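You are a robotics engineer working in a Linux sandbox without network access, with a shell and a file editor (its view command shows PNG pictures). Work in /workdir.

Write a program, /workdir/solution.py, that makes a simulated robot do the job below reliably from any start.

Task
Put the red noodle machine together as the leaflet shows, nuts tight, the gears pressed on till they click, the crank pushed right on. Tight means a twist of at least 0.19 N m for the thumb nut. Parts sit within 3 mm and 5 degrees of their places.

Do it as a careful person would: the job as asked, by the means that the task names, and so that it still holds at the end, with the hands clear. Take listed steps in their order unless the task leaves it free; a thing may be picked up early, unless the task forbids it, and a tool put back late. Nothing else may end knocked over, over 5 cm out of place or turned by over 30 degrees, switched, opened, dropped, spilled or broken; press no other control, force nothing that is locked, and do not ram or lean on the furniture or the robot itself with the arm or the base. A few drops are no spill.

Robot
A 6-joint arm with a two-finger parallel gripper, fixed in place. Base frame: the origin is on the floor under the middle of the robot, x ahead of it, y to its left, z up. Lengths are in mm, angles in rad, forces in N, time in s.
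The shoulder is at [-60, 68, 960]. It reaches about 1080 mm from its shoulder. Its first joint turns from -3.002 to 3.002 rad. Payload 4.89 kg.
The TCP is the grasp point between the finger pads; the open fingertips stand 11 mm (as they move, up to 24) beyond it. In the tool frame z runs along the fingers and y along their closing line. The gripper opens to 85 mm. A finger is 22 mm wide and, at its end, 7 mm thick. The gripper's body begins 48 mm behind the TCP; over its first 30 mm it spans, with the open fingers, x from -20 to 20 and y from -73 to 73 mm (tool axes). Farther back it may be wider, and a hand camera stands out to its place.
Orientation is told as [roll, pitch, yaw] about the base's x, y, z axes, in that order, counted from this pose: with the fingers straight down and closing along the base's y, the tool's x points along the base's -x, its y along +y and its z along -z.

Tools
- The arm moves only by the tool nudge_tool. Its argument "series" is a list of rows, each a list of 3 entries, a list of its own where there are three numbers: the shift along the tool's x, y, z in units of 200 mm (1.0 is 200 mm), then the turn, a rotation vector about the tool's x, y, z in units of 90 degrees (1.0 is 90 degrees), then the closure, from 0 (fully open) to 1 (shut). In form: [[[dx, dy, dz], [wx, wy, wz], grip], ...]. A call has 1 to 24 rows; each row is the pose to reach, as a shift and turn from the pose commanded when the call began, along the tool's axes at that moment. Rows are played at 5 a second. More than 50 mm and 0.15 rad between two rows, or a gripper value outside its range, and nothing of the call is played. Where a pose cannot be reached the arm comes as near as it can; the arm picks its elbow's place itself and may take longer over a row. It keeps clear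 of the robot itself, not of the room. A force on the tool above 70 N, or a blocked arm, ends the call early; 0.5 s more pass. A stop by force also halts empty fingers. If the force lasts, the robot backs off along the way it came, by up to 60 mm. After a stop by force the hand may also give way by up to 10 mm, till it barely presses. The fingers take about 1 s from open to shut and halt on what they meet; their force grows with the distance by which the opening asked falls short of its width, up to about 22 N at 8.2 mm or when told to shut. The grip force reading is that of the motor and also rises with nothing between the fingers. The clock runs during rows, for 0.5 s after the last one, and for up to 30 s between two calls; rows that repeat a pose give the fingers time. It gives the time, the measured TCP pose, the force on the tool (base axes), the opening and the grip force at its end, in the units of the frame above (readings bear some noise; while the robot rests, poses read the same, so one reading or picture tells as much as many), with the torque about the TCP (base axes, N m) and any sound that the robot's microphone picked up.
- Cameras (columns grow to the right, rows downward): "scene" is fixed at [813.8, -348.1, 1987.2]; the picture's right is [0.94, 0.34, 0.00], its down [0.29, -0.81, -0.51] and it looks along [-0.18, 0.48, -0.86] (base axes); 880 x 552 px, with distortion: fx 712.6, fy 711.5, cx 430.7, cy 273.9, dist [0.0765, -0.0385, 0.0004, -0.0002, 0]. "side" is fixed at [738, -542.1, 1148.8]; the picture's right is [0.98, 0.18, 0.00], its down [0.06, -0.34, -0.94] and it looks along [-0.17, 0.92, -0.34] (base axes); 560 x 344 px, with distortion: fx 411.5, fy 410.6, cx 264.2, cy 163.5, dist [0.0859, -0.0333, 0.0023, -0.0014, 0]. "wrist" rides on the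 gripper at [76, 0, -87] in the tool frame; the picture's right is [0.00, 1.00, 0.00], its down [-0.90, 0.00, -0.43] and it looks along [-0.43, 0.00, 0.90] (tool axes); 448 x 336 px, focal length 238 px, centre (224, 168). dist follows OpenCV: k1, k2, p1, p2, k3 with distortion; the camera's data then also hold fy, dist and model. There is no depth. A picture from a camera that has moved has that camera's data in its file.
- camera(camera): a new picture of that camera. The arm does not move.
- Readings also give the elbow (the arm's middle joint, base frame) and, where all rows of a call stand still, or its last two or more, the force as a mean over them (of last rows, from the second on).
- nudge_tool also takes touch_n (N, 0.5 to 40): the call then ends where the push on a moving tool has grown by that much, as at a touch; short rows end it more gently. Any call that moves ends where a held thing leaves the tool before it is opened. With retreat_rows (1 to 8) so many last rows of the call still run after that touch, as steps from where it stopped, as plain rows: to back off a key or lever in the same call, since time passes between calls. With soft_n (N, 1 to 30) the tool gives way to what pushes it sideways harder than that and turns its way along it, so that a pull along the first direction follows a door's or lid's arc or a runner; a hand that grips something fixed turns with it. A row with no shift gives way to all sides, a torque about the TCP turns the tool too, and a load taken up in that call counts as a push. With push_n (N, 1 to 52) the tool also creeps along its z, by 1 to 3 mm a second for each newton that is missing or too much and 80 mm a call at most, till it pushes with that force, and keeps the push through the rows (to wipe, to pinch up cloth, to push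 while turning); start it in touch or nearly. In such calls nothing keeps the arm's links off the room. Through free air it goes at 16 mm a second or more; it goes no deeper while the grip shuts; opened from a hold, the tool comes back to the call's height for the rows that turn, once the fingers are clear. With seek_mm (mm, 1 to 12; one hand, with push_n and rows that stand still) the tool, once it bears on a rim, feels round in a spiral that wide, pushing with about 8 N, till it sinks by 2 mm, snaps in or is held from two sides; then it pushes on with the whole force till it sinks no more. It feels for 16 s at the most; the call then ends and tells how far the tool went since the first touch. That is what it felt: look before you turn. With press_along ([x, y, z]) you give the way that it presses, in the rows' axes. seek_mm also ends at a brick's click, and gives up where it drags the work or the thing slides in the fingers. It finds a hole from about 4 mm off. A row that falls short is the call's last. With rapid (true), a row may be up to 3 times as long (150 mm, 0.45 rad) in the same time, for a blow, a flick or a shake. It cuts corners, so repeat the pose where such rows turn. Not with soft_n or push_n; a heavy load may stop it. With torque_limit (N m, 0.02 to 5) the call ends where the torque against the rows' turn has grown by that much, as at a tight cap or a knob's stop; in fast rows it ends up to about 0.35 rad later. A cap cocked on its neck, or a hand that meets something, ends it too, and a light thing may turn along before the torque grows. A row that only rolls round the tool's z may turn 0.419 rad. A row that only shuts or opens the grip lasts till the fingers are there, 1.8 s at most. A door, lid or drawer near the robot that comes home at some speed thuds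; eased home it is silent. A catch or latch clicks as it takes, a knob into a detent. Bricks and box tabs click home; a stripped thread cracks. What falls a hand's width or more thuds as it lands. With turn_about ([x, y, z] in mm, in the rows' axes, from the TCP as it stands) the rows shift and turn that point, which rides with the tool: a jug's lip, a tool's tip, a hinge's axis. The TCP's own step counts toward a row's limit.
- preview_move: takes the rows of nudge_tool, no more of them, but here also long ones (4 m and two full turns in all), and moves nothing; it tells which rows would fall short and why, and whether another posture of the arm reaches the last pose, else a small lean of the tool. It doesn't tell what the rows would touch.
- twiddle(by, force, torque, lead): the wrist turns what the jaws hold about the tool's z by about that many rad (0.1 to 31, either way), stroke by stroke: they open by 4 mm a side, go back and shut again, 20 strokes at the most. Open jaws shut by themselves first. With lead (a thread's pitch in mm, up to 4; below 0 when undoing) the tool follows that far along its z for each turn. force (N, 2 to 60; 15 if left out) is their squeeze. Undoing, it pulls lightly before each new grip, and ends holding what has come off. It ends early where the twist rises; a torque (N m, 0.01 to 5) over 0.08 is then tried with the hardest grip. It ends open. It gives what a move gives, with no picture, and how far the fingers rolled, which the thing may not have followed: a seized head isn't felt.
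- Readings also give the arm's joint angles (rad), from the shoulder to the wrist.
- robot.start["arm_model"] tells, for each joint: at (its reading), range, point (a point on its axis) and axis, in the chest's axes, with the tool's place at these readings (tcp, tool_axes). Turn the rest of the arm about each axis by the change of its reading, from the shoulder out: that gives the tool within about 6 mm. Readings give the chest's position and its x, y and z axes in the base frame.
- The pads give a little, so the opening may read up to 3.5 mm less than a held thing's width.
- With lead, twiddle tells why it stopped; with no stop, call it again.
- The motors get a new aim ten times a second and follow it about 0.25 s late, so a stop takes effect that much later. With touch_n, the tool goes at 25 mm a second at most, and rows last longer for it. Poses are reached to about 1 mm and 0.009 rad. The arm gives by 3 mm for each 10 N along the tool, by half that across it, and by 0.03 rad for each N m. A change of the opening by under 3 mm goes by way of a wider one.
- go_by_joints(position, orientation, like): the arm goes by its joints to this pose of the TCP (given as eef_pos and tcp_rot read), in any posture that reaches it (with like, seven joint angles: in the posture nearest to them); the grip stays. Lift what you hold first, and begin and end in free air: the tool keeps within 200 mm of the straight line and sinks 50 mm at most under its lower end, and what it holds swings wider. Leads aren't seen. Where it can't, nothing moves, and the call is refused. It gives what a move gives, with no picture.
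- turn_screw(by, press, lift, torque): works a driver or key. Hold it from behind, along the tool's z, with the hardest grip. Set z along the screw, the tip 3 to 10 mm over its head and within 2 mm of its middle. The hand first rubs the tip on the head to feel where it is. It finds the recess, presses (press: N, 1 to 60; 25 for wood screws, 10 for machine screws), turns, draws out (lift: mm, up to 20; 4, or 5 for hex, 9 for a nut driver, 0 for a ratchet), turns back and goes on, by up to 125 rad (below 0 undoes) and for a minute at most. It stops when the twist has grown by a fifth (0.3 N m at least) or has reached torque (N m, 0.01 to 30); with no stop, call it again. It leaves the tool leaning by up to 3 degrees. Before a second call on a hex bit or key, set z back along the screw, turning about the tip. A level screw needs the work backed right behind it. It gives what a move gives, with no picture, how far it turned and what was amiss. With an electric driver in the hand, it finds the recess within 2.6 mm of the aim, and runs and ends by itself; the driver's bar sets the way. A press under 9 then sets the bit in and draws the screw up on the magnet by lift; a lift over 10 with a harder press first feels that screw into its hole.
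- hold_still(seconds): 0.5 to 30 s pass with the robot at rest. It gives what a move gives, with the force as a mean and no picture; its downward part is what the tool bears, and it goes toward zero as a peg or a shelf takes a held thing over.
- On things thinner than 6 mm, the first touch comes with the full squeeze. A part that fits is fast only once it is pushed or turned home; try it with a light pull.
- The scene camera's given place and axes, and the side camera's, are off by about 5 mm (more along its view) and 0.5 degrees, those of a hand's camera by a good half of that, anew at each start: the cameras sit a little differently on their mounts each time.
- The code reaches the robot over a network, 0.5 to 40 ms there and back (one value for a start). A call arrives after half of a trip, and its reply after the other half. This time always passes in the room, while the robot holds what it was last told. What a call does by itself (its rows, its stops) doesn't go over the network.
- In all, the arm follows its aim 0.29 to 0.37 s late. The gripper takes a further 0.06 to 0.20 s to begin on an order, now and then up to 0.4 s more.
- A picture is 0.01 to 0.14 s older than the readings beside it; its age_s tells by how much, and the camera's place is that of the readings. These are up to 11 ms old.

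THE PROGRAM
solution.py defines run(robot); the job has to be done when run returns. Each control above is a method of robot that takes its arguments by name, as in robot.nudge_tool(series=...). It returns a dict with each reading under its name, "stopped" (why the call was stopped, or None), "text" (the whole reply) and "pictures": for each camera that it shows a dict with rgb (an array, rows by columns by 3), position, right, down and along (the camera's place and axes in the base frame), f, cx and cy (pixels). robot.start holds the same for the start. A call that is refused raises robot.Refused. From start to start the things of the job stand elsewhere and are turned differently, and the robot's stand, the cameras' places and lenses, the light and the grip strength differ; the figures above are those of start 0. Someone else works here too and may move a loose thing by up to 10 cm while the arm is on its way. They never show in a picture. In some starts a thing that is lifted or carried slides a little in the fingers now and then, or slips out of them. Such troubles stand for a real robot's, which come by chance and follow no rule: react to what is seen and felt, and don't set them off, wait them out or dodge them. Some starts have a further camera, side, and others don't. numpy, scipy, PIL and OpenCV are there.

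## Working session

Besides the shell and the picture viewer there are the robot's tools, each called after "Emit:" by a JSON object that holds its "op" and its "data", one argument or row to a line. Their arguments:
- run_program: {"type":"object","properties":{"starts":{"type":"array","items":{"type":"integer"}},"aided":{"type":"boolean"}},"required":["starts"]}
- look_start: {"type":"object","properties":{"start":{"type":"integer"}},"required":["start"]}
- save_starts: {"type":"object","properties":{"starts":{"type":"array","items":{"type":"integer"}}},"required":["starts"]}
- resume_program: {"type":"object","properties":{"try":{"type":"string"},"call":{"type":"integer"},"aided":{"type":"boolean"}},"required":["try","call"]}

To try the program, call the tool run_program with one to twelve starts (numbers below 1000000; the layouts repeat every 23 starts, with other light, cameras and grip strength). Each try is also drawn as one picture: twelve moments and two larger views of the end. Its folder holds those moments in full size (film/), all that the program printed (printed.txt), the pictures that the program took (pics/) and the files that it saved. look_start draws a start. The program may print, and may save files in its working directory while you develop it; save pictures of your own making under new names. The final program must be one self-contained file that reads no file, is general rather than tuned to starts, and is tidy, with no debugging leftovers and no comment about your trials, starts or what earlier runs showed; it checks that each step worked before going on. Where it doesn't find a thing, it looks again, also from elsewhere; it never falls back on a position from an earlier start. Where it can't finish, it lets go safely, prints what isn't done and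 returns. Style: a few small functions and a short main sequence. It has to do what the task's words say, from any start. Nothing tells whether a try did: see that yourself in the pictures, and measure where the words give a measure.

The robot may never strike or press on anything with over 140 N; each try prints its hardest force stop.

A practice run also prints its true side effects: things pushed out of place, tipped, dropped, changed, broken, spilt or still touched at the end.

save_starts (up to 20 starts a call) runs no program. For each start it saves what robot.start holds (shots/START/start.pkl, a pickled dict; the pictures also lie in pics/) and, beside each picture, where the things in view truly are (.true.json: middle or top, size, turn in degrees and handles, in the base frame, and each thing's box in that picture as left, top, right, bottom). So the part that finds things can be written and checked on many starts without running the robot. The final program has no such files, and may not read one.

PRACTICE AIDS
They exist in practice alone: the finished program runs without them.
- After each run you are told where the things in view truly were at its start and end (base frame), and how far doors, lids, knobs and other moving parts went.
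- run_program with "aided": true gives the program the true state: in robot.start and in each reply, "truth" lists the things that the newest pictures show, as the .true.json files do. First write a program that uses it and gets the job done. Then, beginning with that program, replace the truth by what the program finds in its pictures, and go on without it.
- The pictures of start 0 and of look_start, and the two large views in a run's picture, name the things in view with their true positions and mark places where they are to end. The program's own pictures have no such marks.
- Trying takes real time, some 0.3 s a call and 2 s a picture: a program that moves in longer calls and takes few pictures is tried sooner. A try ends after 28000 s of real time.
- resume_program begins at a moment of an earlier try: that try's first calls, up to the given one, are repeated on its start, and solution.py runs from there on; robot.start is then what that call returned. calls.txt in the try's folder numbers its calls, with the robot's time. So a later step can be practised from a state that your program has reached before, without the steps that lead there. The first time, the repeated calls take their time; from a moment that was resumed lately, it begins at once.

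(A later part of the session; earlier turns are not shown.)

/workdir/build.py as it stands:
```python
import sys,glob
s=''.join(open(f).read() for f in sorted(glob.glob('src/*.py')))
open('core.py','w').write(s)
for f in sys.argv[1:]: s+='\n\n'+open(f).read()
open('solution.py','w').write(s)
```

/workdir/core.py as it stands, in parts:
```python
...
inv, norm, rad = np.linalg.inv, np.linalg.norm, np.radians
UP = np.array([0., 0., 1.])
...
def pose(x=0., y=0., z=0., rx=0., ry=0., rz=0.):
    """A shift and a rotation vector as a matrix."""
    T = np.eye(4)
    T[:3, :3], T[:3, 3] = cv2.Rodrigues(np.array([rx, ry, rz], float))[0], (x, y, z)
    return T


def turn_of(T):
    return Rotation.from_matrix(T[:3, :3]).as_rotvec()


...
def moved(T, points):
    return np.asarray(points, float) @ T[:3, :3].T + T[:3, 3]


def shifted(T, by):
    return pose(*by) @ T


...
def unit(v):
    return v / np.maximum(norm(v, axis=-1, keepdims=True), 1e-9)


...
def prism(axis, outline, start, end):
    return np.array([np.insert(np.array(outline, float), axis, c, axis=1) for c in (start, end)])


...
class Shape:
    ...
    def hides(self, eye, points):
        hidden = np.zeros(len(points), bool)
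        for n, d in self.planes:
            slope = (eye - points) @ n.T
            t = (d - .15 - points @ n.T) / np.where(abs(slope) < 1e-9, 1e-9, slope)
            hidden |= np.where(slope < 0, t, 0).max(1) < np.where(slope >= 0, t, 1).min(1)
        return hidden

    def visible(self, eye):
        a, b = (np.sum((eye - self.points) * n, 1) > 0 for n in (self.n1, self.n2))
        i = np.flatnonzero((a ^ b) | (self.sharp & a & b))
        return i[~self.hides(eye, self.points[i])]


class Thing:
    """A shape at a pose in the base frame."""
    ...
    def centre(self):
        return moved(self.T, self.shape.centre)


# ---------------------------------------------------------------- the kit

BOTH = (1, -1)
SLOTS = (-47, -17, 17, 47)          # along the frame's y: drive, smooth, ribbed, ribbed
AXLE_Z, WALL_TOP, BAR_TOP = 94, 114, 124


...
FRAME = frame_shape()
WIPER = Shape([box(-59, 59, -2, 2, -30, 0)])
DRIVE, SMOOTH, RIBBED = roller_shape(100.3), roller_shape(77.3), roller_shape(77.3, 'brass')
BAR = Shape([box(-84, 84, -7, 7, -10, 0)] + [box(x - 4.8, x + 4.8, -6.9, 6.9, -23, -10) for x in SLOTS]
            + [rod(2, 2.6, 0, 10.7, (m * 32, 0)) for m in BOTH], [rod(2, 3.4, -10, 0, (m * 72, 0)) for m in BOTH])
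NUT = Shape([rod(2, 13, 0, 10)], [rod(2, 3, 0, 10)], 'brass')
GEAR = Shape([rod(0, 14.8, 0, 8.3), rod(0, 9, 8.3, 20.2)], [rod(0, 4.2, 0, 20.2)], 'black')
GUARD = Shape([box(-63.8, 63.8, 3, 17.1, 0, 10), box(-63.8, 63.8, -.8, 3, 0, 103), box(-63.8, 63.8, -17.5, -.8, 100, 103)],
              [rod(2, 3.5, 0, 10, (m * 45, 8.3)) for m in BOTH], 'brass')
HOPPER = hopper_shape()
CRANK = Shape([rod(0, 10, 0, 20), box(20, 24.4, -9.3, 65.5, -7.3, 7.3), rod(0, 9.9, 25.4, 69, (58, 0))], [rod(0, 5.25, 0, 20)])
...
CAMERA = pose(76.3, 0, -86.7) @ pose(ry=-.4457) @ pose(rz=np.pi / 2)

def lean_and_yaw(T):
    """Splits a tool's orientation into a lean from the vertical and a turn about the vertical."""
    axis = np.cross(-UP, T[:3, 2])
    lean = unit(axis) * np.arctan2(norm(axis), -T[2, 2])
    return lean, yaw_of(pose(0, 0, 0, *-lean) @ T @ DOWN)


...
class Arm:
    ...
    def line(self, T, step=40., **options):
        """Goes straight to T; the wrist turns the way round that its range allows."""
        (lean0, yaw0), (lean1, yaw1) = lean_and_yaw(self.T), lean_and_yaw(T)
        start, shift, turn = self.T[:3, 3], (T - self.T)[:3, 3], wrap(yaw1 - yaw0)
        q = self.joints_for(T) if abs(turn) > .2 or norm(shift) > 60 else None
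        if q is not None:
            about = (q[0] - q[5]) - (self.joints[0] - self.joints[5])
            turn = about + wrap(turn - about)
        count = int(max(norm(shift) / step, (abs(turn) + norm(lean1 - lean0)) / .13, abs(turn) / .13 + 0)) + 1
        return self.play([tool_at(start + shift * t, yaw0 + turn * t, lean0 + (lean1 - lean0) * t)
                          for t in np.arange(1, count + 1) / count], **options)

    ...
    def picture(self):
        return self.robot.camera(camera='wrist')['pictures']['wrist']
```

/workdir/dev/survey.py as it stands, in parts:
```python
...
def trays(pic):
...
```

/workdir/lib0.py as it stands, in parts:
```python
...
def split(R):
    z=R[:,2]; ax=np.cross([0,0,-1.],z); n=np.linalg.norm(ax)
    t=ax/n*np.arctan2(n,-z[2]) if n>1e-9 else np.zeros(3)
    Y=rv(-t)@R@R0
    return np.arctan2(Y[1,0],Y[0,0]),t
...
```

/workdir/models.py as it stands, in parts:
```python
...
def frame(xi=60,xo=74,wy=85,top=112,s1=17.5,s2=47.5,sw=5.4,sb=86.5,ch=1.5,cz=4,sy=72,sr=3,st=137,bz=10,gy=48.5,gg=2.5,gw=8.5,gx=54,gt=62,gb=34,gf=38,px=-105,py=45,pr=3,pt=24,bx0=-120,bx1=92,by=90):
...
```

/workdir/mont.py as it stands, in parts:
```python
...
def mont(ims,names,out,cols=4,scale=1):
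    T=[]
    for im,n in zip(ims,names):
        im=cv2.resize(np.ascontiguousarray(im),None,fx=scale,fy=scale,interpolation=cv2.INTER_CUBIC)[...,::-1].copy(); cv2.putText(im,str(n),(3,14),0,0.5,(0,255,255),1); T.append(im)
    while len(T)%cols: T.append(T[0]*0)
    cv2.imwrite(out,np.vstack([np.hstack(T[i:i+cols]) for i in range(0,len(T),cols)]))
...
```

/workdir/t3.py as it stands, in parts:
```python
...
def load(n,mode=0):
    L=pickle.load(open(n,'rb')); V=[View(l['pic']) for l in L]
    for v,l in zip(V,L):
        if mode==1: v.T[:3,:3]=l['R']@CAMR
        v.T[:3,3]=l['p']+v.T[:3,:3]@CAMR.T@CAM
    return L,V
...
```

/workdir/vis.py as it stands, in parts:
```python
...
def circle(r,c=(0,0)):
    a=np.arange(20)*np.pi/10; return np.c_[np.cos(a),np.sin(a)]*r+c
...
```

```bash
cd /workdir && cat vis.py && cat mont.py && cat shots/0/pics/000_scene.true.json | python3 -c "
import json,sys
d=json.load(sys.stdin)
for t in (d if isinstance(d,list) else d.get('things',d)): print({k:v for k,v in t.items() if k!='box'})"
```

```text
import numpy as np, cv2
from scipy.optimize import least_squares
from lib0 import *
def T_of(R=np.eye(3),t=(0,0,0)):
    T=np.eye(4); T[:3,:3]=R; T[:3,3]=t; return T
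def ap(T,P): return np.asarray(P,float)@T[:3,:3].T+T[:3,3]
def D(v): return T_of(rv(v[3:6]),v[:3])
def unit(v): return v/np.maximum(np.linalg.norm(v,axis=-1,keepdims=True),1e-9)
def prism(axis,poly,a,b,poly2=None):
    return np.array([np.insert(np.array(q,float),axis,c,axis=1) for q,c in((poly,a),(poly if poly2 is None else poly2,b))])
def rect_(x0,x1,y0,y1): return [(x0,y0),(x1,y0),(x1,y1),(x0,y1)]
def box(x0,x1,y0,y1,z0,z1): return prism(2,rect_(x0,x1,y0,y1),z0,z1)
def circle(r,c=(0,0)):
    a=np.arange(20)*np.pi/10; return np.c_[np.cos(a),np.sin(a)]*r+c
def rod(axis,r,a,b,c=(0,0)): return prism(axis,circle(r,c),a,b)
def faces(s):
    A,B=s; c=s.mean((0,1)); cap=np.cross(A[1]-A[0],A[2]-A[1])
    N=unit(np.vstack([np.cross(np.roll(A,-1,0)-A,B-A),cap,cap])); P=np.vstack([A,A[0],B[0]])
    N*=np.sign(np.sum(N*(P-c),1))[:,None]
    return N,np.sum(N*P,1)
class Shape:
    def __init__(s,solids,holes=(),gap=2.):
        s.solids=solids; s.holes=list(holes); s.planes=[faces(q) for q in solids]; rows=[]; idx=[]
        for k,q in enumerate(solids+s.holes):
            N=faces(q)[0]; n=q.shape[1]; hole=k>=len(solids)
            for i in range(n):
                j=(i+1)%n
                for a,b,f,g in(((0,i),(0,j),i,n),((1,i),(1,j),i,n+1),((0,i),(1,i),i,(i-1)%n))[:2 if hole else 3]:
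                    m=int(np.linalg.norm(q[b]-q[a])/gap+0.6)
                    if m==0 and n>8 and i%2==0: m=1
                    for t in (np.arange(m)+.5)/max(m,1):
                        rows.append([q[a]+t*(q[b]-q[a]),unit(q[b]-q[a]),N[g] if hole else N[f],N[g]]); idx.append((k,*a,*b,t,hole))
        P,Tn,n1,n2=np.array(rows).transpose(1,0,2); idx=np.array(idx)
        sharp=np.sum(n1*n2,1)<0.85; hole=idx[:,6]>0
        filled=sum(s.inside(P+0.05*(a*n1+b*n2))*1 for a,b in((1,1),(1,-1),(-1,1)))
        keep=hole|np.where(sharp,filled%2==0,~s.inside(P+0.05*n1))
        s.P,s.Tn,s.n1,s.n2,s.sharp,s.idx=[v[keep] for v in(P,Tn,n1,n2,sharp|hole,idx)]
        s.concave=(filled==2)[keep]&~hole[keep]&sharp[keep]
    def inside(s,P): return np.any([np.all(P@N.T<d,1) for N,d in s.planes],0)
    def hides(s,eye,P):
        out=np.zeros(len(P),bool); V=eye-P
        for N,d in s.planes:
            num=d-0.15-P@N.T; den=V@N.T; t=num/np.where(abs(den)<1e-9,1e-9,den)
            out|=np.where(den<0,t,0).max(1)<np.where(den>=0,t,1).min(1)
        return out
    def seen(s,eye):
        V=eye-s.P; a,b=np.sum(V*s.n1,1)>0,np.sum(V*s.n2,1)>0
        i=np.flatnonzero((a^b)|(s.sharp&a&b))
        return i[~s.hides(eye,s.P[i])]
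    def repoint(s,solids,holes=()):
        Q=list(solids)+list(holes); off=np.cumsum([0]+[q.shape[1]*2 for q in Q]); V=np.vstack([q.reshape(-1,3) for q in Q]); n=np.array([q.shape[1] for q in Q])
        k,a0,a1,b0,b1=s.idx[:,:5].astype(int).T; t=s.idx[:,5:6]
        return V[off[k]+a0*n[k]+a1]*(1-t)+V[off[k]+b0*n[k]+b1]*t
OPEN=np.ones((336,448),np.uint8)
for m in(1,-1):
    cv2.fillPoly(OPEN,[np.array([(224+m*(x-224),y) for x,y in[(0,336),(0,290),(50,275),(62,250),(100,208),(142,208),(142,245),(100,336)]])],0)
class View:
    def __init__(s,pic,mask=OPEN):
        C=np.array([pic[k] for k in('right','down','along')],float).T; u,_,v=np.linalg.svd(C)
        s.T=T_of(u@v,pic['position']); s.f=pic['f']; s.c=np.array([pic['cx'],pic['cy']])-0.5
        s.rgb=pic['rgb']; s.im=cv2.GaussianBlur(s.rgb.astype('f4'),(0,0),0.6); s.mask=mask
    def px(s,P,h):
        Y=ap(np.linalg.inv(s.T@D(h)),P); return Y[:,:2]/np.maximum(Y[:,2:],1)*s.f+s.c
    def eye(s,h): return ap(s.T,h[:3])
def edges(v,h,shape,T,r,others=()):
    i=shape.seen(ap(np.linalg.inv(T),v.eye(h))); P=ap(T,shape.P[i])
    ok=np.ones(len(i),bool)
    for sh,U in others:
        Ui=np.linalg.inv(U); ok&=~sh.hides(ap(Ui,v.eye(h)),ap(Ui,P))
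    uv=v.px(P,h); t=unit(v.px(P+shape.Tn[i]@T[:3,:3].T*.1,h)-uv); n=t[:,::-1]*[1,-1]
    H,W=v.mask.shape; ok&=(uv>2).all(1)&(uv<[W-3,H-3]).all(1)
    ok[ok]=v.mask[uv[ok,1].round().astype(int),uv[ok,0].round().astype(int)]>0
    i,uv,t,n=i[ok],uv[ok],t[ok],n[ok]
    if len(i)==0: return i,uv,n,np.zeros(0),np.zeros(0)
    k=np.arange(-r-1,r+1.01,.5)
    prof=sum(cv2.remap(v.im,(uv[:,None]+k[:,None]*n[:,None]+a*t[:,None]).astype('f4'),None,cv2.INTER_CUBIC,borderMode=cv2.BORDER_REPLICATE) for a in(-1,0,1))/3
    g=np.linalg.norm(prof[:,2:]-prof[:,:-2],axis=2); k=k[1:-1]
    peak=(g[:,1:-1]>=g[:,:-2])&(g[:,1:-1]>g[:,2:])
    sc=peak*np.sqrt(g[:,1:-1])*np.exp(-(k[1:-1]/(r+.5))**2); j=sc.argmax(1)+1; a=np.arange(len(j))
    g0,g1,g2=g[a,j-1],g[a,j],g[a,j+1]
    off=k[j]+np.clip(0.25*(g0-g2)/np.minimum(g0-2*g1+g2,-1e-6),-.5,.5)
    w=np.clip((g1-4)/20,0,1)*(sc.max(1)>0)
    return i,uv+off[:,None]*n,n,w,off
def overlay(v,h,items,scale=3,others=()):
    im=cv2.resize(v.rgb,None,fx=scale,fy=scale,interpolation=cv2.INTER_CUBIC); im=((im/255.)**.75*255).astype('u1'); U=[]
    for sh,T in items:
        i,q,n,w,off=edges(v,h,sh,T,2,others)
        for p,o,ww in zip(q-off[:,None]*n,off,w):
            cv2.circle(im,tuple((((p+.5)*scale-.5)*16).astype(int)),14,(0,255,0) if abs(o)<.6 and ww>0 else (255,0,255),-1,cv2.LINE_AA,4); U.append(p*scale)
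    if not U: return im[:10,:10]
    a=np.maximum(np.min(U,0)-25,0).astype(int); b=(np.max(U,0)+25).astype(int)
    return np.ascontiguousarray(im[a[1]:b[1],a[0]:b[0]][::-1,::-1,::-1])
def fit_dims(build,dims,free,views,T,h,free_pose=(0,1,5),free_h=False,radii=(4,3,2,1.5,1.5),others=(),verbose=True):
    dims=dict(dims); fp=list(free_pose)
    for r in radii:
        sh=Shape(*build(**dims)); M=[edges(v,h,sh,T,r,others) for v in views]
        def un(x):
            d=dict(dims); d.update({k:dims[k]+a for k,a in zip(free,x)}); e=np.zeros(6); e[fp]=x[len(free):len(free)+len(fp)]; e[3:]/=100
            return d,T@D(e),h+(x[-6:]*[1,1,1,.01,.01,.01] if free_h else 0)
        def res(x):
            d,U,hh=un(x); P=ap(U,sh.repoint(*build(**d)))
            return np.hstack([np.sum((v.px(P[i],hh)-q)*n,1)*np.sqrt(w) for v,(i,q,n,w,_) in zip(views,M)]+[x*0.05])
        o=least_squares(res,np.zeros(len(free)+len(fp)+6*free_h),loss='cauchy',f_scale=r/5,max_nfev=12,diff_step=None); dims,T,h=un(o.x)
    if verbose:
        print({k:round(float(dims[k]),2) for k in free},'pose',T[:3,3].round(2),np.degrees(rlog(T[:3,:3])).round(2),'med',np.median(abs(o.fun[o.fun!=0])).round(3),len(o.fun))
        if free_h: print('h',(CAMR@h[:3]).round(2),np.degrees(h[3:]).round(3))
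    return dims,T,h
import pickle,numpy as np,cv2,sys
def mont(ims,names,out,cols=4,scale=1):
    T=[]
    for im,n in zip(ims,names):
        im=cv2.resize(np.ascontiguousarray(im),None,fx=scale,fy=scale,interpolation=cv2.INTER_CUBIC)[...,::-1].copy(); cv2.putText(im,str(n),(3,14),0,0.5,(0,255,255),1); T.append(im)
    while len(T)%cols: T.append(T[0]*0)
    cv2.imwrite(out,np.vstack([np.hstack(T[i:i+cols]) for i in range(0,len(T),cols)]))
if __name__=='__main__':
    L=pickle.load(open(sys.argv[1],'rb')); idx=eval(sys.argv[2]); 
    mont([L[i]['pic']['rgb'][::-1,::-1] for i in idx],[f"{i} {L[i]['name']}" for i in idx],'v/a.png',int(sys.argv[3]) if len(sys.argv)>3 else 4,float(sys.argv[4]) if len(sys.argv)>4 else 1)
{'name': 'machine frame', 'centre': [575.0, 326.0, 808.0], 'size': [212.0, 180.0, 137.0], 'yaw': -138.0, 'tilt': 0, 'foot_top_z': [740.0, 877.0]}
{'name': 'roller wiper', 'centre': [384.0, 668.0, 762.0], 'size': [118.0, 4.0, 32.0], 'yaw': -45.0, 'tilt': 0, 'foot_top_z': [746.0, 778.0]}
{'name': 'roller wiper', 'centre': [408.0, 692.0, 762.0], 'size': [118.0, 4.0, 32.0], 'yaw': -45.0, 'tilt': 0, 'foot_top_z': [746.0, 778.0]}
{'name': 'drive roller', 'centre': [324.0, 602.0, 764.0], 'size': [28.0, 28.0, 192.0], 'yaw': 45.0, 'tilt': 90, 'foot_top_z': [748.0, 780.0]}
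{'name': 'smooth roller', 'centre': [249.0, 544.0, 764.0], 'size': [28.0, 28.0, 169.0], 'yaw': 45.0, 'tilt': 90, 'foot_top_z': [748.0, 780.0]}
{'name': 'ribbed roller', 'centre': [349.0, 643.0, 764.0], 'size': [28.0, 28.0, 169.0], 'yaw': 45.0, 'tilt': 90, 'foot_top_z': [748.0, 780.0]}
{'name': 'ribbed roller', 'centre': [282.0, 577.0, 764.0], 'size': [28.0, 28.0, 169.0], 'yaw': 45.0, 'tilt': 90, 'foot_top_z': [748.0, 780.0]}
{'name': 'bearing bar', 'centre': [935.0, 383.0, 758.0], 'size': [14.0, 168.0, 35.0], 'yaw': -12.0, 'tilt': 0, 'foot_top_z': [740.0, 775.0]}
{'name': 'bearing bar', 'centre': [776.0, 256.0, 762.0], 'size': [14.0, 168.0, 35.0], 'yaw': -45.0, 'tilt': 0, 'foot_top_z': [744.0, 779.0]}
{'name': 'hopper', 'centre': [580.0, 554.0, 760.0], 'size': [153.0, 48.0, 40.0], 'yaw': 148.0, 'tilt': 0, 'foot_top_z': [740.0, 780.0]}
{'name': 'gear guard', 'centre': [795.0, 83.0, 795.0], 'size': [35.0, 128.0, 103.0], 'yaw': -38.0, 'tilt': 0, 'foot_top_z': [744.0, 847.0]}
{'name': 'crank', 'centre': [941.0, 234.0, 754.0], 'size': [78.0, 20.0, 70.0], 'yaw': 45.0, 'tilt': 90, 'foot_top_z': [744.0, 764.0]}
{'name': 'gear', 'centre': [758.0, 150.0, 765.0], 'size': [29.0, 29.0, 20.0], 'yaw': -100.0, 'tilt': 90, 'foot_top_z': [751.0, 780.0]}
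{'name': 'gear', 'centre': [789.0, 182.0, 765.0], 'size': [29.0, 29.0, 20.0], 'yaw': -99.0, 'tilt': 90, 'foot_top_z': [751.0, 780.0]}
{'name': 'gear', 'centre': [821.0, 214.0, 765.0], 'size': [29.0, 29.0, 20.0], 'yaw': -98.0, 'tilt': 90, 'foot_top_z': [751.0, 780.0]}
{'name': 'gear', 'centre': [853.0, 246.0, 765.0], 'size': [29.0, 29.0, 20.0], 'yaw': -97.0, 'tilt': 90, 'foot_top_z': [751.0, 780.0]}
```

View /workdir/start0/pics/000_scene.png

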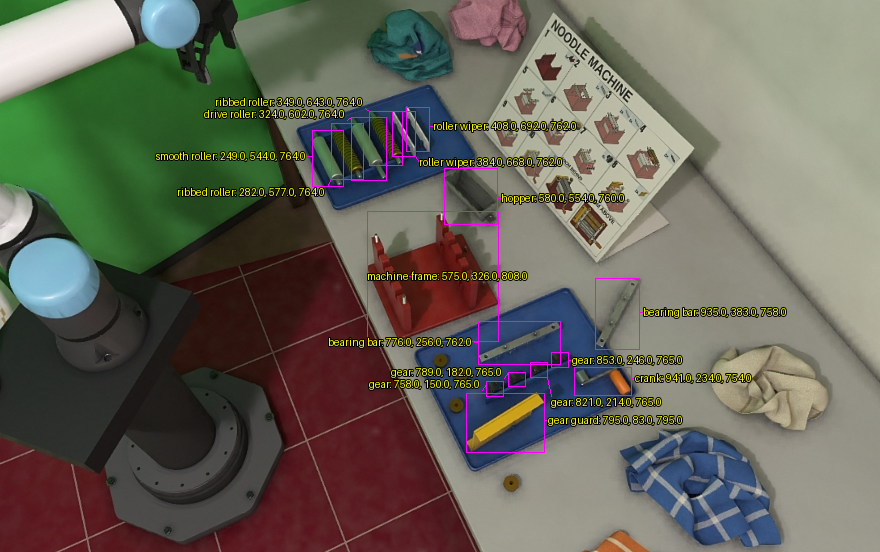

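```bash
cd /workdir && python3 mont.py runs/008_start0/log.pkl "[1,2,3,4,5,6,8,9,10,11,12,14]" 4 1
```

```text
(no output)
```

View /workdir/v/a.png

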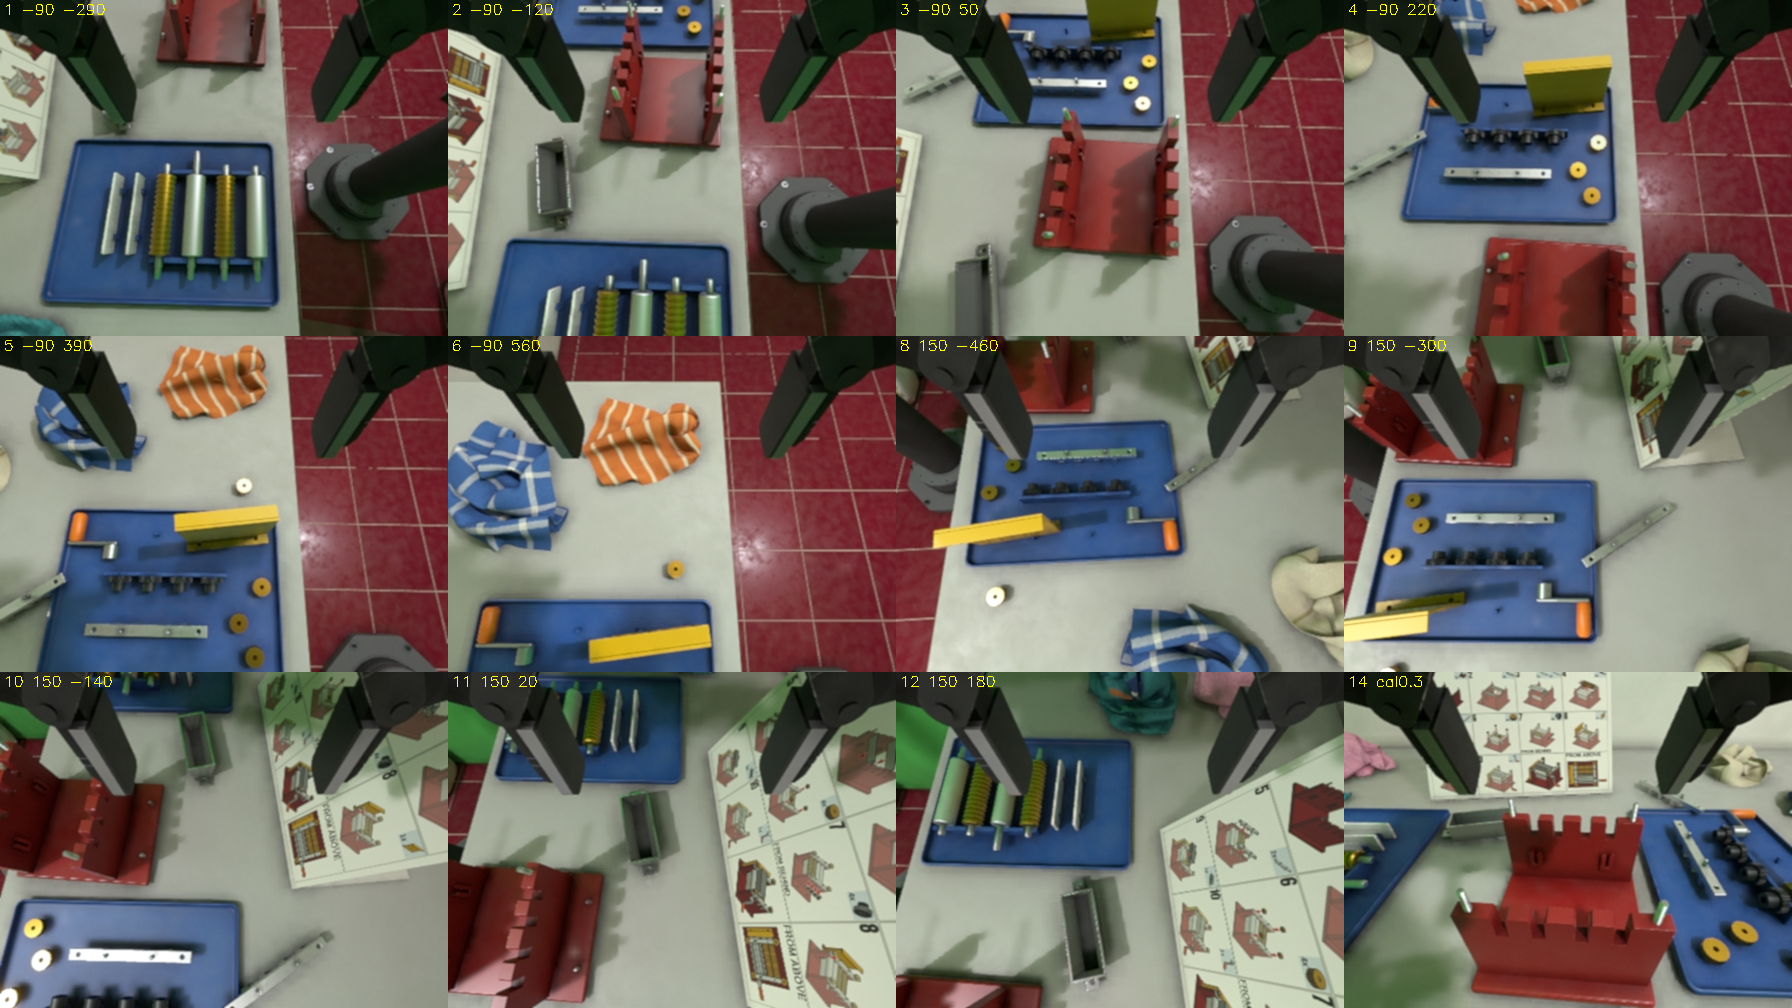

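```bash
cd /workdir && cat > src/e_vision.py <<'EOF'
# ---------------------------------------------------------------- seeing

CELL = 2.                            # mm per cell of the search maps


class View:
    """A picture of the hand camera, with its place and with the fingers masked out."""

    def __init__(self, picture, tool, width, mount):
        self.tool, self.nominal = tool, pose(*moved(tool, CAMERA[:3, 3]))
        self.nominal[:3, :3] = Rotation.from_matrix(np.transpose([picture[k] for k in ('right', 'down', 'along')])).as_matrix()
        self.T = self.nominal @ mount
        self.K = np.array([[picture['f'], 0, picture['cx'] - .5], [0, picture['f'], picture['cy'] - .5], [0, 0, 1]])
        self.image = cv2.GaussianBlur(picture['rgb'].astype('f4'), (0, 0), .6)
        self.free = np.zeros(self.image.shape[:2], 'u1')
        self.free[3:-3, 3:-3] = 1
        for solid in fingers(width):
            hull = cv2.convexHull(self.project(moved(tool, solid.reshape(-1, 3))).round().astype('i4'))
            cv2.fillConvexPoly(self.free, hull, 0)
            cv2.polylines(self.free, [hull], True, 0, 5)

    def project(self, points):
        h = moved(inv(self.T), points) @ self.K.T
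        return h[..., :2] / np.maximum(h[..., 2:], 1)

    def shows(self, points, others=()):
        """Which points lie in the picture, clear of the fingers and of the other things."""
        u, v = np.clip(self.project(points).round(), 0, np.array(self.free.shape[::-1]) - 1).astype(int).T
        shown = self.free[v, u] > 0
        for other in others:
            back = inv(other.T)
            shown[shown] = ~other.shape.hides(moved(back, self.T[:3, 3]), moved(back, points[shown]))
        return shown

    def match(self, thing, reach, others=()):
        """Looks up to reach pixels across each visible edge of a thing for the picture's edge.

        Gives the offsets, the edges' strengths, and the offsets' slopes by the thing's and by the camera's pose.
        """
        shape = thing.shape
        i = shape.visible(moved(inv(thing.T), self.T[:3, 3]))
        i = i[self.shows(moved(thing.T, shape.points[i]), others)]
        if not len(i):
            return np.zeros(0), np.zeros(0), np.zeros((0, 12))
        own, relative = shape.points[i], inv(self.T) @ thing.T
        at = self.project(moved(thing.T, own))
        along = unit(self.project(moved(thing.T, own + .1 * shape.along[i])) - at)
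        across, steps = along[:, ::-1] * (1, -1), np.arange(-reach - 1, reach + 1.01, .5)
        profile = sum(cv2.remap(self.image, ((at + k * along)[:, None] + steps[:, None] * across[:, None]).astype('f4'),
                                None, cv2.INTER_CUBIC, borderMode=cv2.BORDER_REPLICATE) for k in (-1, 0, 1)) / 3
        slope = norm(profile[:, 2:] - profile[:, :-2], axis=2)
        before, here, after, steps = slope[:, :-2], slope[:, 1:-1], slope[:, 2:], steps[2:-2]
        merit = ((here >= before) & (here > after)) * np.sqrt(here) * np.exp(-(steps / (reach + .5)) ** 2)
        best = np.arange(len(i)), merit.argmax(1)
        bend = np.minimum((before - 2 * here + after)[best], -1e-6)
        offset = steps[best[1]] + np.clip((before - after)[best] / bend / 4, -.5, .5)
        strength = np.clip((here[best] - 3) / 14, 0, 1) * (merit[best] > 0)
        seen = moved(relative, own)
        g = np.c_[across, -np.sum(across * seen[:, :2], 1) / seen[:, 2]] * self.K[0, 0] / seen[:, 2:]
        h = g @ relative[:3, :3]
        return offset, strength, np.c_[h, np.cross(own, h), -g, -np.cross(seen, g)]


def fit(thing, views, spread, others=(), reaches=(5, 3, 2, 1.5, 1.5), mount_spread=(0,) * 6):
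    """A copy of the thing whose edges match the views; spread says how far each of its own axes may give.

    With mount_spread the camera's seat on the hand is fitted as well, and the views are corrected.
    """
    thing, spread, total = Thing(thing.shape, thing.T), np.r_[spread, mount_spread], np.zeros(12)
    others = [t for t in others if any(t.may_hide(thing, view.T[:3, 3]) for view in views)]
    for reach in reaches:
        offset, strength, slopes = (np.concatenate(v) for v in zip(*(view.match(thing, reach, others) for view in views)))
        slopes, step = slopes * spread, np.zeros(12)
        for _ in range(5):
            weighted = slopes.T * strength / (1 + ((offset - slopes @ step) * 4 / reach) ** 2)
            step = np.linalg.solve(weighted @ slopes + np.eye(12), weighted @ offset - total)
        total += step
        thing.T = thing.T @ pose(*(step * spread)[:6])
        for view in views:
            view.T = view.T @ pose(*(step * spread)[6:])
    hits = np.sqrt(strength) * np.exp(-((offset - slopes @ step) / .7) ** 2)
    thing.support = hits.sum() / (len(hits) + 10)
    return thing


def colour_of(thing, views, others=()):
    inner = moved(thing.T, (thing.shape.points * 3 + thing.shape.centre * 2) / 5)
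    pixels = [view.image[tuple(view.project(inner[view.shows(inner, others)]).round().astype(int).T[::-1])] for view in views]
    return np.median(np.vstack(pixels + [np.zeros((1, 3))]), 0) + 2


class EdgeMaps:
    """The edges that several views agree on, over level planes above a patch of the table.

    An edge is a complex number with twice its angle, so that clutter cancels out.
    """

    def __init__(self, views, patch, half):
        self.views, self.levels = views, {}
        self.size = tuple(int(h * 2 / CELL) for h in half)
        self.corner = patch @ pose(-half[0], -half[1])

    def level(self, height):
        height = 5 * round(height / 5)
        if height not in self.levels:
            total, count = 0, .5
            for view in self.views:
                P = (inv(view.T) @ shifted(self.corner, UP * height))[:3]
                H = view.K @ np.c_[P[:, :2] * CELL, P[:, 3]]
                image, free = (cv2.warpPerspective(a, H, self.size, flags=cv2.INTER_LINEAR | cv2.WARP_INVERSE_MAP)
                               for a in (view.image, view.free.astype('f4')))
                x, y = np.ogrid[:self.size[1], :self.size[0]][::-1]
                weight = cv2.erode(free, None) * np.clip(1.6 - (H[2, 0] * x + H[2, 1] * y + H[2, 2]) / 450, 0, 1).astype('f4') \
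                    * (H[2, 0] * x + H[2, 1] * y + H[2, 2] > 0)
                edge = ((cv2.Sobel(image, -1, 0, 1, ksize=1) - 1j * cv2.Sobel(image, -1, 1, 0, ksize=1)) ** 2).sum(2)
                size = abs(edge)
                total = total + weight * edge / (size + cv2.GaussianBlur(size, (0, 0), 1.5) + 80)
                count = count + weight
            self.levels[height] = (total / count).astype('c8')
        return self.levels[height]

    def search(self, shape, rest, turns, count):
        """The likeliest poses of a shape that lies as rest says, anywhere and turned by any of the given angles."""
        i = shape.visible(moved(inv(rest), moved(rest, shape.centre) + (3, 5, 2000)))
        points, along = moved(rest, shape.points[i]), shape.along[i] @ rest[:3, :3].T
        flat = np.flatnonzero(abs(along[:, 2]) < .3)
        flat = flat[np.unique(np.linspace(0, len(flat) - 1, 120).astype(int))]
        points, double = points[flat], (along[flat, 0] + 1j * along[flat, 1]) ** 2
        weights = 1 / np.sqrt((abs(double - double[:, None]) < 1).sum(1))
        pad = int(norm(points[:, :2], axis=1).max() / CELL) + 2
        maps = {h: np.pad(self.level(h), pad) for h in set(5 * np.round(points[:, 2] / 5))}
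        maps = {h: (m.real.copy(), m.imag.copy()) for h, m in maps.items()}
        (w, h), scores = self.size, []
        for turn in turns:
            score = np.zeros((h, w), 'f4')
            cells = (moved(pose(rz=turn), points) / CELL).round().astype(int) + pad
            for (x, y, _), z, c in zip(cells, points[:, 2], double * np.exp(2j * turn) * weights / weights.sum()):
                for plane, share in zip(maps[5 * round(z / 5)], (c.real, c.imag)):
                    cv2.scaleAdd(plane[y:y + h, x:x + w], share, score, score)
            scores.append(score)
        which, best, found = np.argmax(scores, 0), np.max(scores, 0), []
        for _ in range(count):
            y, x = np.unravel_index(best.argmax(), best.shape)
            found.append(Thing(shape, self.corner @ pose(x * CELL, y * CELL, rz=turns[which[y, x]]) @ rest, best[y, x]))
            cv2.circle(best, (int(x), int(y)), 6, -1, -1)
        return found


EOF
python3 - <<'EOF'
import re
s=open('/workdir/src/a_geom.py').read()
s=s.replace('''        return moved(self.T, self.shape.centre)
''','''        return moved(self.T, self.shape.centre)

    def distance(self, points):
        return self.shape.distance(moved(inv(self.T), points))

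    def may_hide(self, other, eye):
        ray, to = other.centre - eye, self.centre - eye
        return norm(to - ray * np.clip(to @ ray / (ray @ ray), 0, 1)) < self.shape.radius + other.shape.radius
''').replace("from scipy.optimize import least_squares\n","")
open('/workdir/src/a_geom.py','w').write(s)
s=open('/workdir/src/d_arm.py').read()
s=s.replace('''def lean_and_yaw(T):''','''def tip_reach(width):
    """How far the fingertips stand beyond the TCP at an opening."""
    return np.sqrt(57.5 ** 2 - (width / 2 - 5.5) ** 2) - 33


def fingers(width):
    """The two fingers as solids in the tool frame."""
    tip, w = tip_reach(width), width / 2
    outlines = [(11, [(w, tip), (w + 7, tip), (w + 7.5, tip - 18), (w + 14, tip - 36), (w, tip - 38)]),
                (18, [(w + 2, tip - 38), (w + 14, tip - 36), (w + 32, tip - 48), (w + 34, -55), (10, -55)])]
    return [prism(0, np.array(outline) * (m, 1), -half, half) for half, outline in outlines for m in BOTH]


def lean_and_yaw(T):''').replace("max(norm(shift) / step, (abs(turn) + norm(lean1 - lean0)) / .13, abs(turn) / .13 + 0)","max(norm(shift) / step, (abs(turn) + norm(lean1 - lean0)) / .13)")
open('/workdir/src/d_arm.py','w').write(s)
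EOF
python3 build.py && cat > t5.py <<'EOF'
from core import *
import pickle
L=pickle.load(open('runs/007_start14/log.pkl','rb'))
print([(l['name'],{k:v for k,v in l.items() if k not in('pic','name','p','R')}) for l in L])
print({k:v for k,v in L[0]['pic'].items() if k!='rgb'}, L[0]['p'])
import pickle; s=pickle.load(open('shots/3/start.pkl','rb')); print(s['eef_pos'],s['tcp_rot'],s['joint angles'],s['force'], s['width'])
EOF
python3 t5.py
```

```text
[('g0.5', {'q': array([-0.808,  0.447,  1.817,  2.26 ,  1.573, -2.204]), 'truth': None, 'width': 42.1, 'text': 'taken'}), ('g0.7', {'q': array([-0.808,  0.447,  1.817,  2.26 ,  1.573, -2.204]), 'truth': None, 'width': 25.2, 'text': 'taken'}), ('g0.85', {'q': array([-0.808,  0.447,  1.817,  2.26 ,  1.573, -2.204]), 'truth': None, 'width': 13.5, 'text': 'taken'}), ('g0.8', {'q': array([-0.808,  0.447,  1.817,  2.26 ,  1.573, -2.204]), 'truth': None, 'width': 17.0, 'text': 'taken'}), ('g1', {'q': array([-0.808,  0.447,  1.817,  2.26 ,  1.573, -2.204]), 'truth': None, 'width': 0.3, 'text': 'taken'})]
{'position': array([ 546.3, -403.9,  935.9]), 'right': array([-0.9846,  0.1746,  0.0046]), 'down': array([0.1595, 0.8876, 0.4323]), 'along': array([ 0.0714,  0.4264, -0.9018]), 'f': 237.5, 'cx': 224.0, 'cy': 168.0, 'age_s': 0.035} [ 559.9 -329.5  849.7]
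[414.1, 373.4, 1009.2] [0.0, 0.0, 0.0] [0.548, 0.066, 0.0, 1.85, 1.916, 1.571, 0.548] [0.0, 0.5, 0.0] 85.1
```

```bash
cd /workdir && cat > t5.py <<'EOF'
from core import *
import pickle
from mont import mont
L=pickle.load(open('runs/007_start14/log.pkl','rb'))
ims=[]
S=pickle.load(open('runs/008_start0/log.pkl','rb'))
items=[(S[6]['pic'],S[6]['T'],85.)]
for l in L:
    T=np.eye(4); T[:3,:3]=l['R']; T[:3,3]=l['p']; items.append((l['pic'],T,l['width']))
for pic,T,w in items:
    v=View(pic,T,w,pose(0,0,0))
    im=((pic['rgb']/255.)**.6*255).astype('u1'); e=cv2.morphologyEx(v.free,cv2.MORPH_GRADIENT,np.ones((2,2)))>0; im[e]=(255,0,255)
    ims.append(im[160:])
mont(ims,[i[2] for i in items],'v/a.png',3,1)
print(np.degrees(turn_of(inv(S[6]['T']@CAMERA)@View(S[6]['pic'],S[6]['T'],85,np.eye(4)).T)))
print([np.degrees(turn_of(inv(s['T']@CAMERA)@View(s['pic'],s['T'],85,np.eye(4)).T)).round(2) for s in S[::3]])
EOF
python3 t5.py
```

```text
[0.11852159 0.03695042 0.10244731]
[array([0.06, 0.13, 0.02]), array([0.04, 0.01, 0.02]), array([0.12, 0.04, 0.1 ]), array([ 0.08, -0.08, -0.03]), array([ 0.01, -0.1 , -0.01]), array([ 0.06, -0.03, -0.01]), array([0.08, 0.12, 0.1 ])]
```

View /workdir/v/a.png

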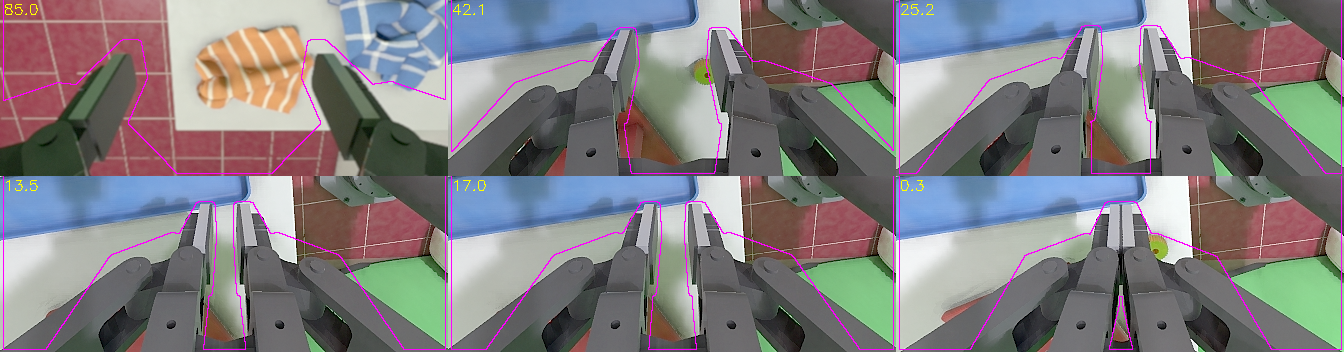

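```bash
cd /workdir && python3 - <<'EOF'
s=open('/workdir/src/d_arm.py').read()
s=s.replace('''    """The two fingers as solids in the tool frame."""''','''    """The two fingers and the palm as solids in the tool frame."""''')
s=s.replace("(w + 34, -55), (10, -55)])]","(w + 34, -55), (10, -55)]),\n                (20, [(0, -48), (40, -48), (40, -60), (0, -60)])]")
open('/workdir/src/d_arm.py','w').write(s)
EOF
python3 build.py; cat > ev.py <<'EOF'
from core import *
import pickle,json,time,sys
exec(open('dev/survey.py').read().split('def run')[0])
def truth(n):
    d=json.load(open(f'shots/{n}/pics/000_scene.true.json')); return d if isinstance(d,list) else d['things']
def load(n):
    L=pickle.load(open(f'runs/008_start{n}/log.pkl','rb')); st=pickle.load(open(f'shots/{n}/start.pkl','rb'))
    V=[View(l['pic'],l['T'],85,np.eye(4)) for l in L]
    t=trays(st['pictures']['scene']); t=t[np.argsort(t[:,1])]; mid=t.mean(0); a=unit(t[1]-t[0])
    patch=pose(*mid,740,rz=np.arctan2(a[1],a[0]))@pose(0,-50)
    return V,patch
def turns(span,step): return np.radians(np.arange(0,span,step))
KINDS=[('machine frame',FRAME,pose(),turns(360,3)),('gear guard',GUARD,pose(z=2),turns(360,4)),('drive roller',DRIVE,pose(z=24),turns(360,3)),
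 ('smooth roller',SMOOTH,pose(z=24),turns(360,3)),('ribbed roller',RIBBED,pose(z=24),turns(360,3)),('hopper',HOPPER,pose(z=2),turns(180,3)),('crank',CRANK,pose(z=14),turns(360,6)),('crank',CRANK,pose(z=14,rx=np.pi),turns(360,6)),
 ('gear',GEAR,pose(z=25),turns(360,10)),('bearing bar',BAR,pose(z=26),turns(180,2)),('roller wiper',WIPER,pose(z=37),turns(180,3)),('nut',NUT,pose(z=2),[0])]
if __name__=='__main__':
  for n in eval(sys.argv[1]):
    V,patch=load(n); M=EdgeMaps(V[:14],patch,(660,400)); tr=truth(n); t0=time.time(); print('start',n)
    for name,shape,rest,tu in KINDS:
        c=M.search(shape,rest,tu,40); out=[]
        for t in tr:
            if t['name']==name:
                r=[k for k,x in enumerate(c) if norm(x.centre[:2]-t['centre'][:2])<9]
                out.append(f'{r[0]}({c[r[0]].support:.2f})' if r else '-')
        print(' ',name[:6],*out,end=' |')
    print(round(time.time()-t0))
EOF
python3 ev.py "[0,1,2,7,9,15,17,20,22]"
```

```text
start 0
  machin 0(0.13) |  gear g 7(0.20) |  drive  0(0.29) |  smooth 2(0.28) |  ribbed 1(0.28) 3(0.25) |  hopper 0(0.22) |  crank 0(0.32) |  crank - |  gear - - - - |  bearin 0(0.21) 10(0.15) |  roller 6(0.35) 5(0.35) |  nut |13
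start 1
  machin 0(0.12) |  gear g 0(0.20) |  drive  0(0.29) |  smooth 0(0.29) |  ribbed 2(0.26) 5(0.24) |  hopper 1(0.19) |  crank 0(0.30) |  crank - |  gear - - - - |  bearin 0(0.24) 3(0.19) |  roller 2(0.35) 6(0.32) |  nut |13
start 2
  machin 0(0.20) |  gear g 0(0.27) |  drive  0(0.33) |  smooth 2(0.28) |  ribbed 1(0.32) 3(0.26) |  hopper 0(0.21) |  crank 0(0.35) |  crank - |  gear 26(0.17) - - - |  bearin 0(0.31) 1(0.25) |  roller 5(0.34) 3(0.36) |  nut |13
start 7
  machin 0(0.19) |  gear g 0(0.22) |  drive  0(0.37) |  smooth 2(0.28) |  ribbed 1(0.31) 4(0.26) |  hopper 0(0.29) |  crank 0(0.30) |  crank - |  gear - 36(0.16) - - |  bearin 1(0.20) 0(0.23) |  roller 1(0.35) 0(0.37) |  nut |14
start 9
  machin 0(0.14) |  gear g 0(0.23) |  drive  1(0.28) |  smooth 0(0.33) |  ribbed 2(0.29) 1(0.30) |  hopper 0(0.26) |  crank 0(0.25) |  crank - |  gear - - - - |  bearin 0(0.17) 10(0.14) |  roller 0(0.37) 1(0.34) |  nut |17
start 15
  machin 0(0.18) |  gear g 0(0.28) |  drive  0(0.30) |  smooth 2(0.26) |  ribbed 0(0.30) 3(0.26) |  hopper 0(0.26) |  crank 0(0.36) |  crank - |  gear 24(0.16) - - 28(0.16) |  bearin 1(0.23) 0(0.25) |  roller 4(0.33) 2(0.35) |  nut |16
start 17
  machin 0(0.14) |  gear g 0(0.26) |  drive  0(0.25) |  smooth 0(0.27) |  ribbed 13(0.19) 10(0.20) |  hopper 0(0.22) |  crank 0(0.29) |  crank - |  gear 38(0.15) - 11(0.17) - |  bearin - 0(0.20) |  roller 8(0.31) 15(0.29) |  nut |17
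start 20
  machin 0(0.13) |  gear g 0(0.20) |  drive  0(0.26) |  smooth 0(0.27) |  ribbed 5(0.22) 7(0.22) |  hopper 0(0.25) |  crank 0(0.33) |  crank - |  gear - 24(0.16) - - |  bearin 0(0.20) 4(0.16) |  roller 0(0.35) 3(0.32) |  nut |14
start 22
  machin 0(0.13) |  gear g 0(0.24) |  drive  0(0.28) |  smooth 0(0.28) |  ribbed 4(0.24) 14(0.23) |  hopper 1(0.18) |  crank 0(0.32) |  crank - |  gear - - - - |  bearin 0(0.24) 1(0.22) |  roller 3(0.33) 2(0.33) |  nut |13
```

```bash
cd /workdir && cat > t6.py <<'EOF'
from ev import *
LIE=(5,5,3,.03,.03,.1)
def best_views(t,V,k=5):
    P=moved(t.T,t.shape.points[::7]); sc=[v.shows(P).mean()**2/norm(t.centre-v.T[:3,3])**2 for v in V]
    return [V[i] for i in np.argsort(sc)[::-1][:k] if sc[i]>0]
D={}
for n in [0,1,2,7,9,15,17,20,22]:
    V,patch=load(n); M=EdgeMaps(V[:14],patch,(660,400)); tr=truth(n); t0=time.time()
    f=M.search(FRAME,pose(),turns(360,3),1)[0]
    f=fit(f,best_views(f,V,12),(5,5,1,.003,.003,.1),reaches=(5,3,2,1.5))
    f=fit(f,V,(2,2,1,.003,.003,.02),reaches=(4,3,2,1.5,1.5,1.5),mount_spread=(2,2,2,.005,.005,.005))
    mount=inv(V[0].nominal)@V[0].T
    print(n,'mount',mount[:3,3].round(1),np.degrees(turn_of(mount)).round(2),'frame',f.T[:3,3].round(1),round(f.support,2),(moved(f.T,(-16,0,0))-tr[0]['centre']).round(1)[:2])
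    M=EdgeMaps(V[:14],patch,(660,400)); R={}
    for name,shape,rest,tu in KINDS[1:]:
        if name=='crank' and rest[2,2]<0: continue
        if name=='nut':
            c=M.search(shape,rest,tu,12); c=[fit(x,best_views(x,V[:14]),(5,5,3,.02,.02,0)) for x in c]
            for x in c: D.setdefault(name,[]).append((n,x.support,colour_of(x,best_views(x,V[:14])),x.T))
            continue
        c=M.search(shape,rest,tu,20) if name!='gear' else [Thing(GEAR,pose(*t['centre'],rz=a)@pose(-10)) for t in tr if t['name']=='gear' for a in turns(360,45)]
        for t in tr:
            if t['name']==name:
                r=[fit(x,best_views(x,V[:14]),LIE) for x in c if norm(x.centre[:2]-t['centre'][:2])<9]
                if r:
                    x=max(r,key=lambda x:x.support); D.setdefault(name,[]).append((n,x.support,colour_of(x,best_views(x,V[:14])),x.T,x.centre-t['centre']))
pickle.dump(D,open('D.pkl','wb'))
for k,v in D.items():
    if k=='nut':
        for n in (0,9,17): print(n,[(round(x[1],2),*x[2].astype(int).tolist()) for x in v if x[0]==n])
        continue
    c=np.array([x[2] for x in v]); e=np.array([x[4] for x in v])
    print(k,len(v),'sup',np.percentile([x[1] for x in v],[0,50,100]).round(2),'col',np.median(c,0).astype(int),'b/r',np.percentile(c[:,2]/c[:,0],[0,100]).round(2),'g/r',np.percentile(c[:,1]/c[:,0],[0,100]).round(2),'g',c[:,1].min().round(),c[:,1].max().round(),'err xy',norm(e[:,:2],axis=1).max().round(1),'z',np.percentile(e[:,2],[0,50,100]).round(1))
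EOF
python3 t6.py
```

```text
0 mount [ 0.1 -1.6  6.8] [-0.12  0.05  0.04] frame [563.1 314.8 740.5] 0.51 [-0.  -0.4]
1 mount [ 2.2 -3.5  2.4] [-0.26 -0.33 -0.16] frame [526.8 345.  741.5] 0.22 [2.6 1.4]
2 mount [-1.4  0.8 -0.9] [ 0.2   0.02 -0.1 ] frame [ 636.3 -258.7  738.8] 0.52 [-0.3  0.7]
7 mount [2.2 0.7 4.3] [ 0.13 -0.2  -0.08] frame [ 573.1 -342.   740. ] 0.64 [-0.4  0.1]
9 mount [-1.   3.4  7.4] [ 0.08  0.08 -0.3 ] frame [ 720.8 -261.2  740.3] 0.49 [ 0.  -0.5]
15 mount [0.2 3.4 2.6] [ 0.32  0.02 -0.08] frame [ 422.1 -589.4  739.2] 0.54 [ 0.1 -0.7]
17 mount [-0.7  1.1  2.9] [ 0.11 -0.18  0.43] frame [ 742.4 -281.6  739.4] 0.63 [-0.1  0.4]
20 mount [ 1.1 -0.7  0.3] [0.18 0.16 0.12] frame [779.5 -64.9 739.2] 0.59 [-0.5  0.2]
22 mount [ 1.7 -0.7 -5.8] [ 0.07 -0.24  0.22] frame [453.1 336.  740. ] 0.52 [0.1 0.4]
gear guard 9 sup [0.56 0.61 0.78] col [195 158  39] b/r [0.14 0.44] g/r [0.77 1.06] g 91.0 197.0 err xy 1.6 z [-1.8  0.   4.6]
drive roller 9 sup [0.53 0.61 0.73] col [161 175 148] b/r [0.78 0.98] g/r [1.05 1.25] g 146.0 197.0 err xy 9.9 z [-0.4  0.5  2.8]
smooth roller 9 sup [0.54 0.63 0.71] col [149 161 129] b/r [0.75 0.94] g/r [1.07 1.26] g 147.0 184.0 err xy 1.2 z [-0.8  0.5  2.1]
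ribbed roller 18 sup [0.54 0.63 0.72] col [103  93  21] b/r [0.15 0.23] g/r [0.81 1.04] g 82.0 102.0 err xy 1.6 z [-1.   0.3  2.7]
hopper 9 sup [0.38 0.47 0.72] col [32 41 44] b/r [0.78 1.93] g/r [1.   1.49] g 27.0 75.0 err xy 2.4 z [-1.6 -0.3  0.9]
crank 9 sup [0.39 0.57 0.68] col [86 80 88] b/r [0.85 1.14] g/r [0.87 1.02] g 77.0 88.0 err xy 3.8 z [-5.1 -0.6  0.9]
gear 36 sup [0.36 0.5  0.6 ] col [47 48 48] b/r [0.88 1.19] g/r [0.95 1.17] g 38.0 57.0 err xy 1.5 z [-2.4 -0.4  5.8]
bearing bar 17 sup [0.41 0.57 0.77] col [157 161 142] b/r [0.81 1.  ] g/r [0.94 1.11] g 137.0 254.0 err xy 2.6 z [-1.5  0.   3.8]
roller wiper 18 sup [0.55 0.73 0.86] col [132 140 127] b/r [0.82 1.01] g/r [0.98 1.15] g 112.0 191.0 err xy 3.0 z [-0.3  1.1  7.5]
0 [(np.float64(0.54), 214, 183, 74), (np.float64(0.67), 215, 196, 80), (np.float64(0.69), 201, 176, 67), (np.float64(0.68), 201, 160, 58), (np.float64(0.33), 224, 128, 63), (np.float64(0.28), 198, 119, 66), (np.float64(0.29), 74, 77, 68), (np.float64(0.25), 214, 130, 68), (np.float64(0.23), 196, 115, 59), (np.float64(0.27), 191, 187, 154), (np.float64(0.2), 42, 67, 106), (np.float64(0.29), 190, 115, 60)]
9 [(np.float64(0.65), 114, 118, 23), (np.float64(0.71), 218, 175, 73), (np.float64(0.7), 203, 192, 113), (np.float64(0.67), 203, 192, 112), (np.float64(0.23), 37, 61, 98), (np.float64(0.27), 40, 49, 53), (np.float64(0.21), 62, 122, 121), (np.float64(0.25), 177, 169, 139), (np.float64(0.3), 176, 102, 49), (np.float64(0.3), 66, 70, 66), (np.float64(0.32), 202, 121, 64), (np.float64(0.32), 53, 79, 115)]
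17 [(np.float64(0.68), 195, 150, 52), (np.float64(0.78), 149, 117, 37), (np.float64(0.76), 210, 159, 56), (np.float64(0.77), 122, 98, 28), (np.float64(0.34), 254, 148, 68), (np.float64(0.26), 50, 76, 122), (np.float64(0.25), 187, 196, 179), (np.float64(0.12), 56, 83, 136), (np.float64(0.42), 101, 114, 147), (np.float64(0.39), 145, 148, 133), (np.float64(0.33), 69, 140, 136), (np.float64(0.23), 38, 47, 36)]
```

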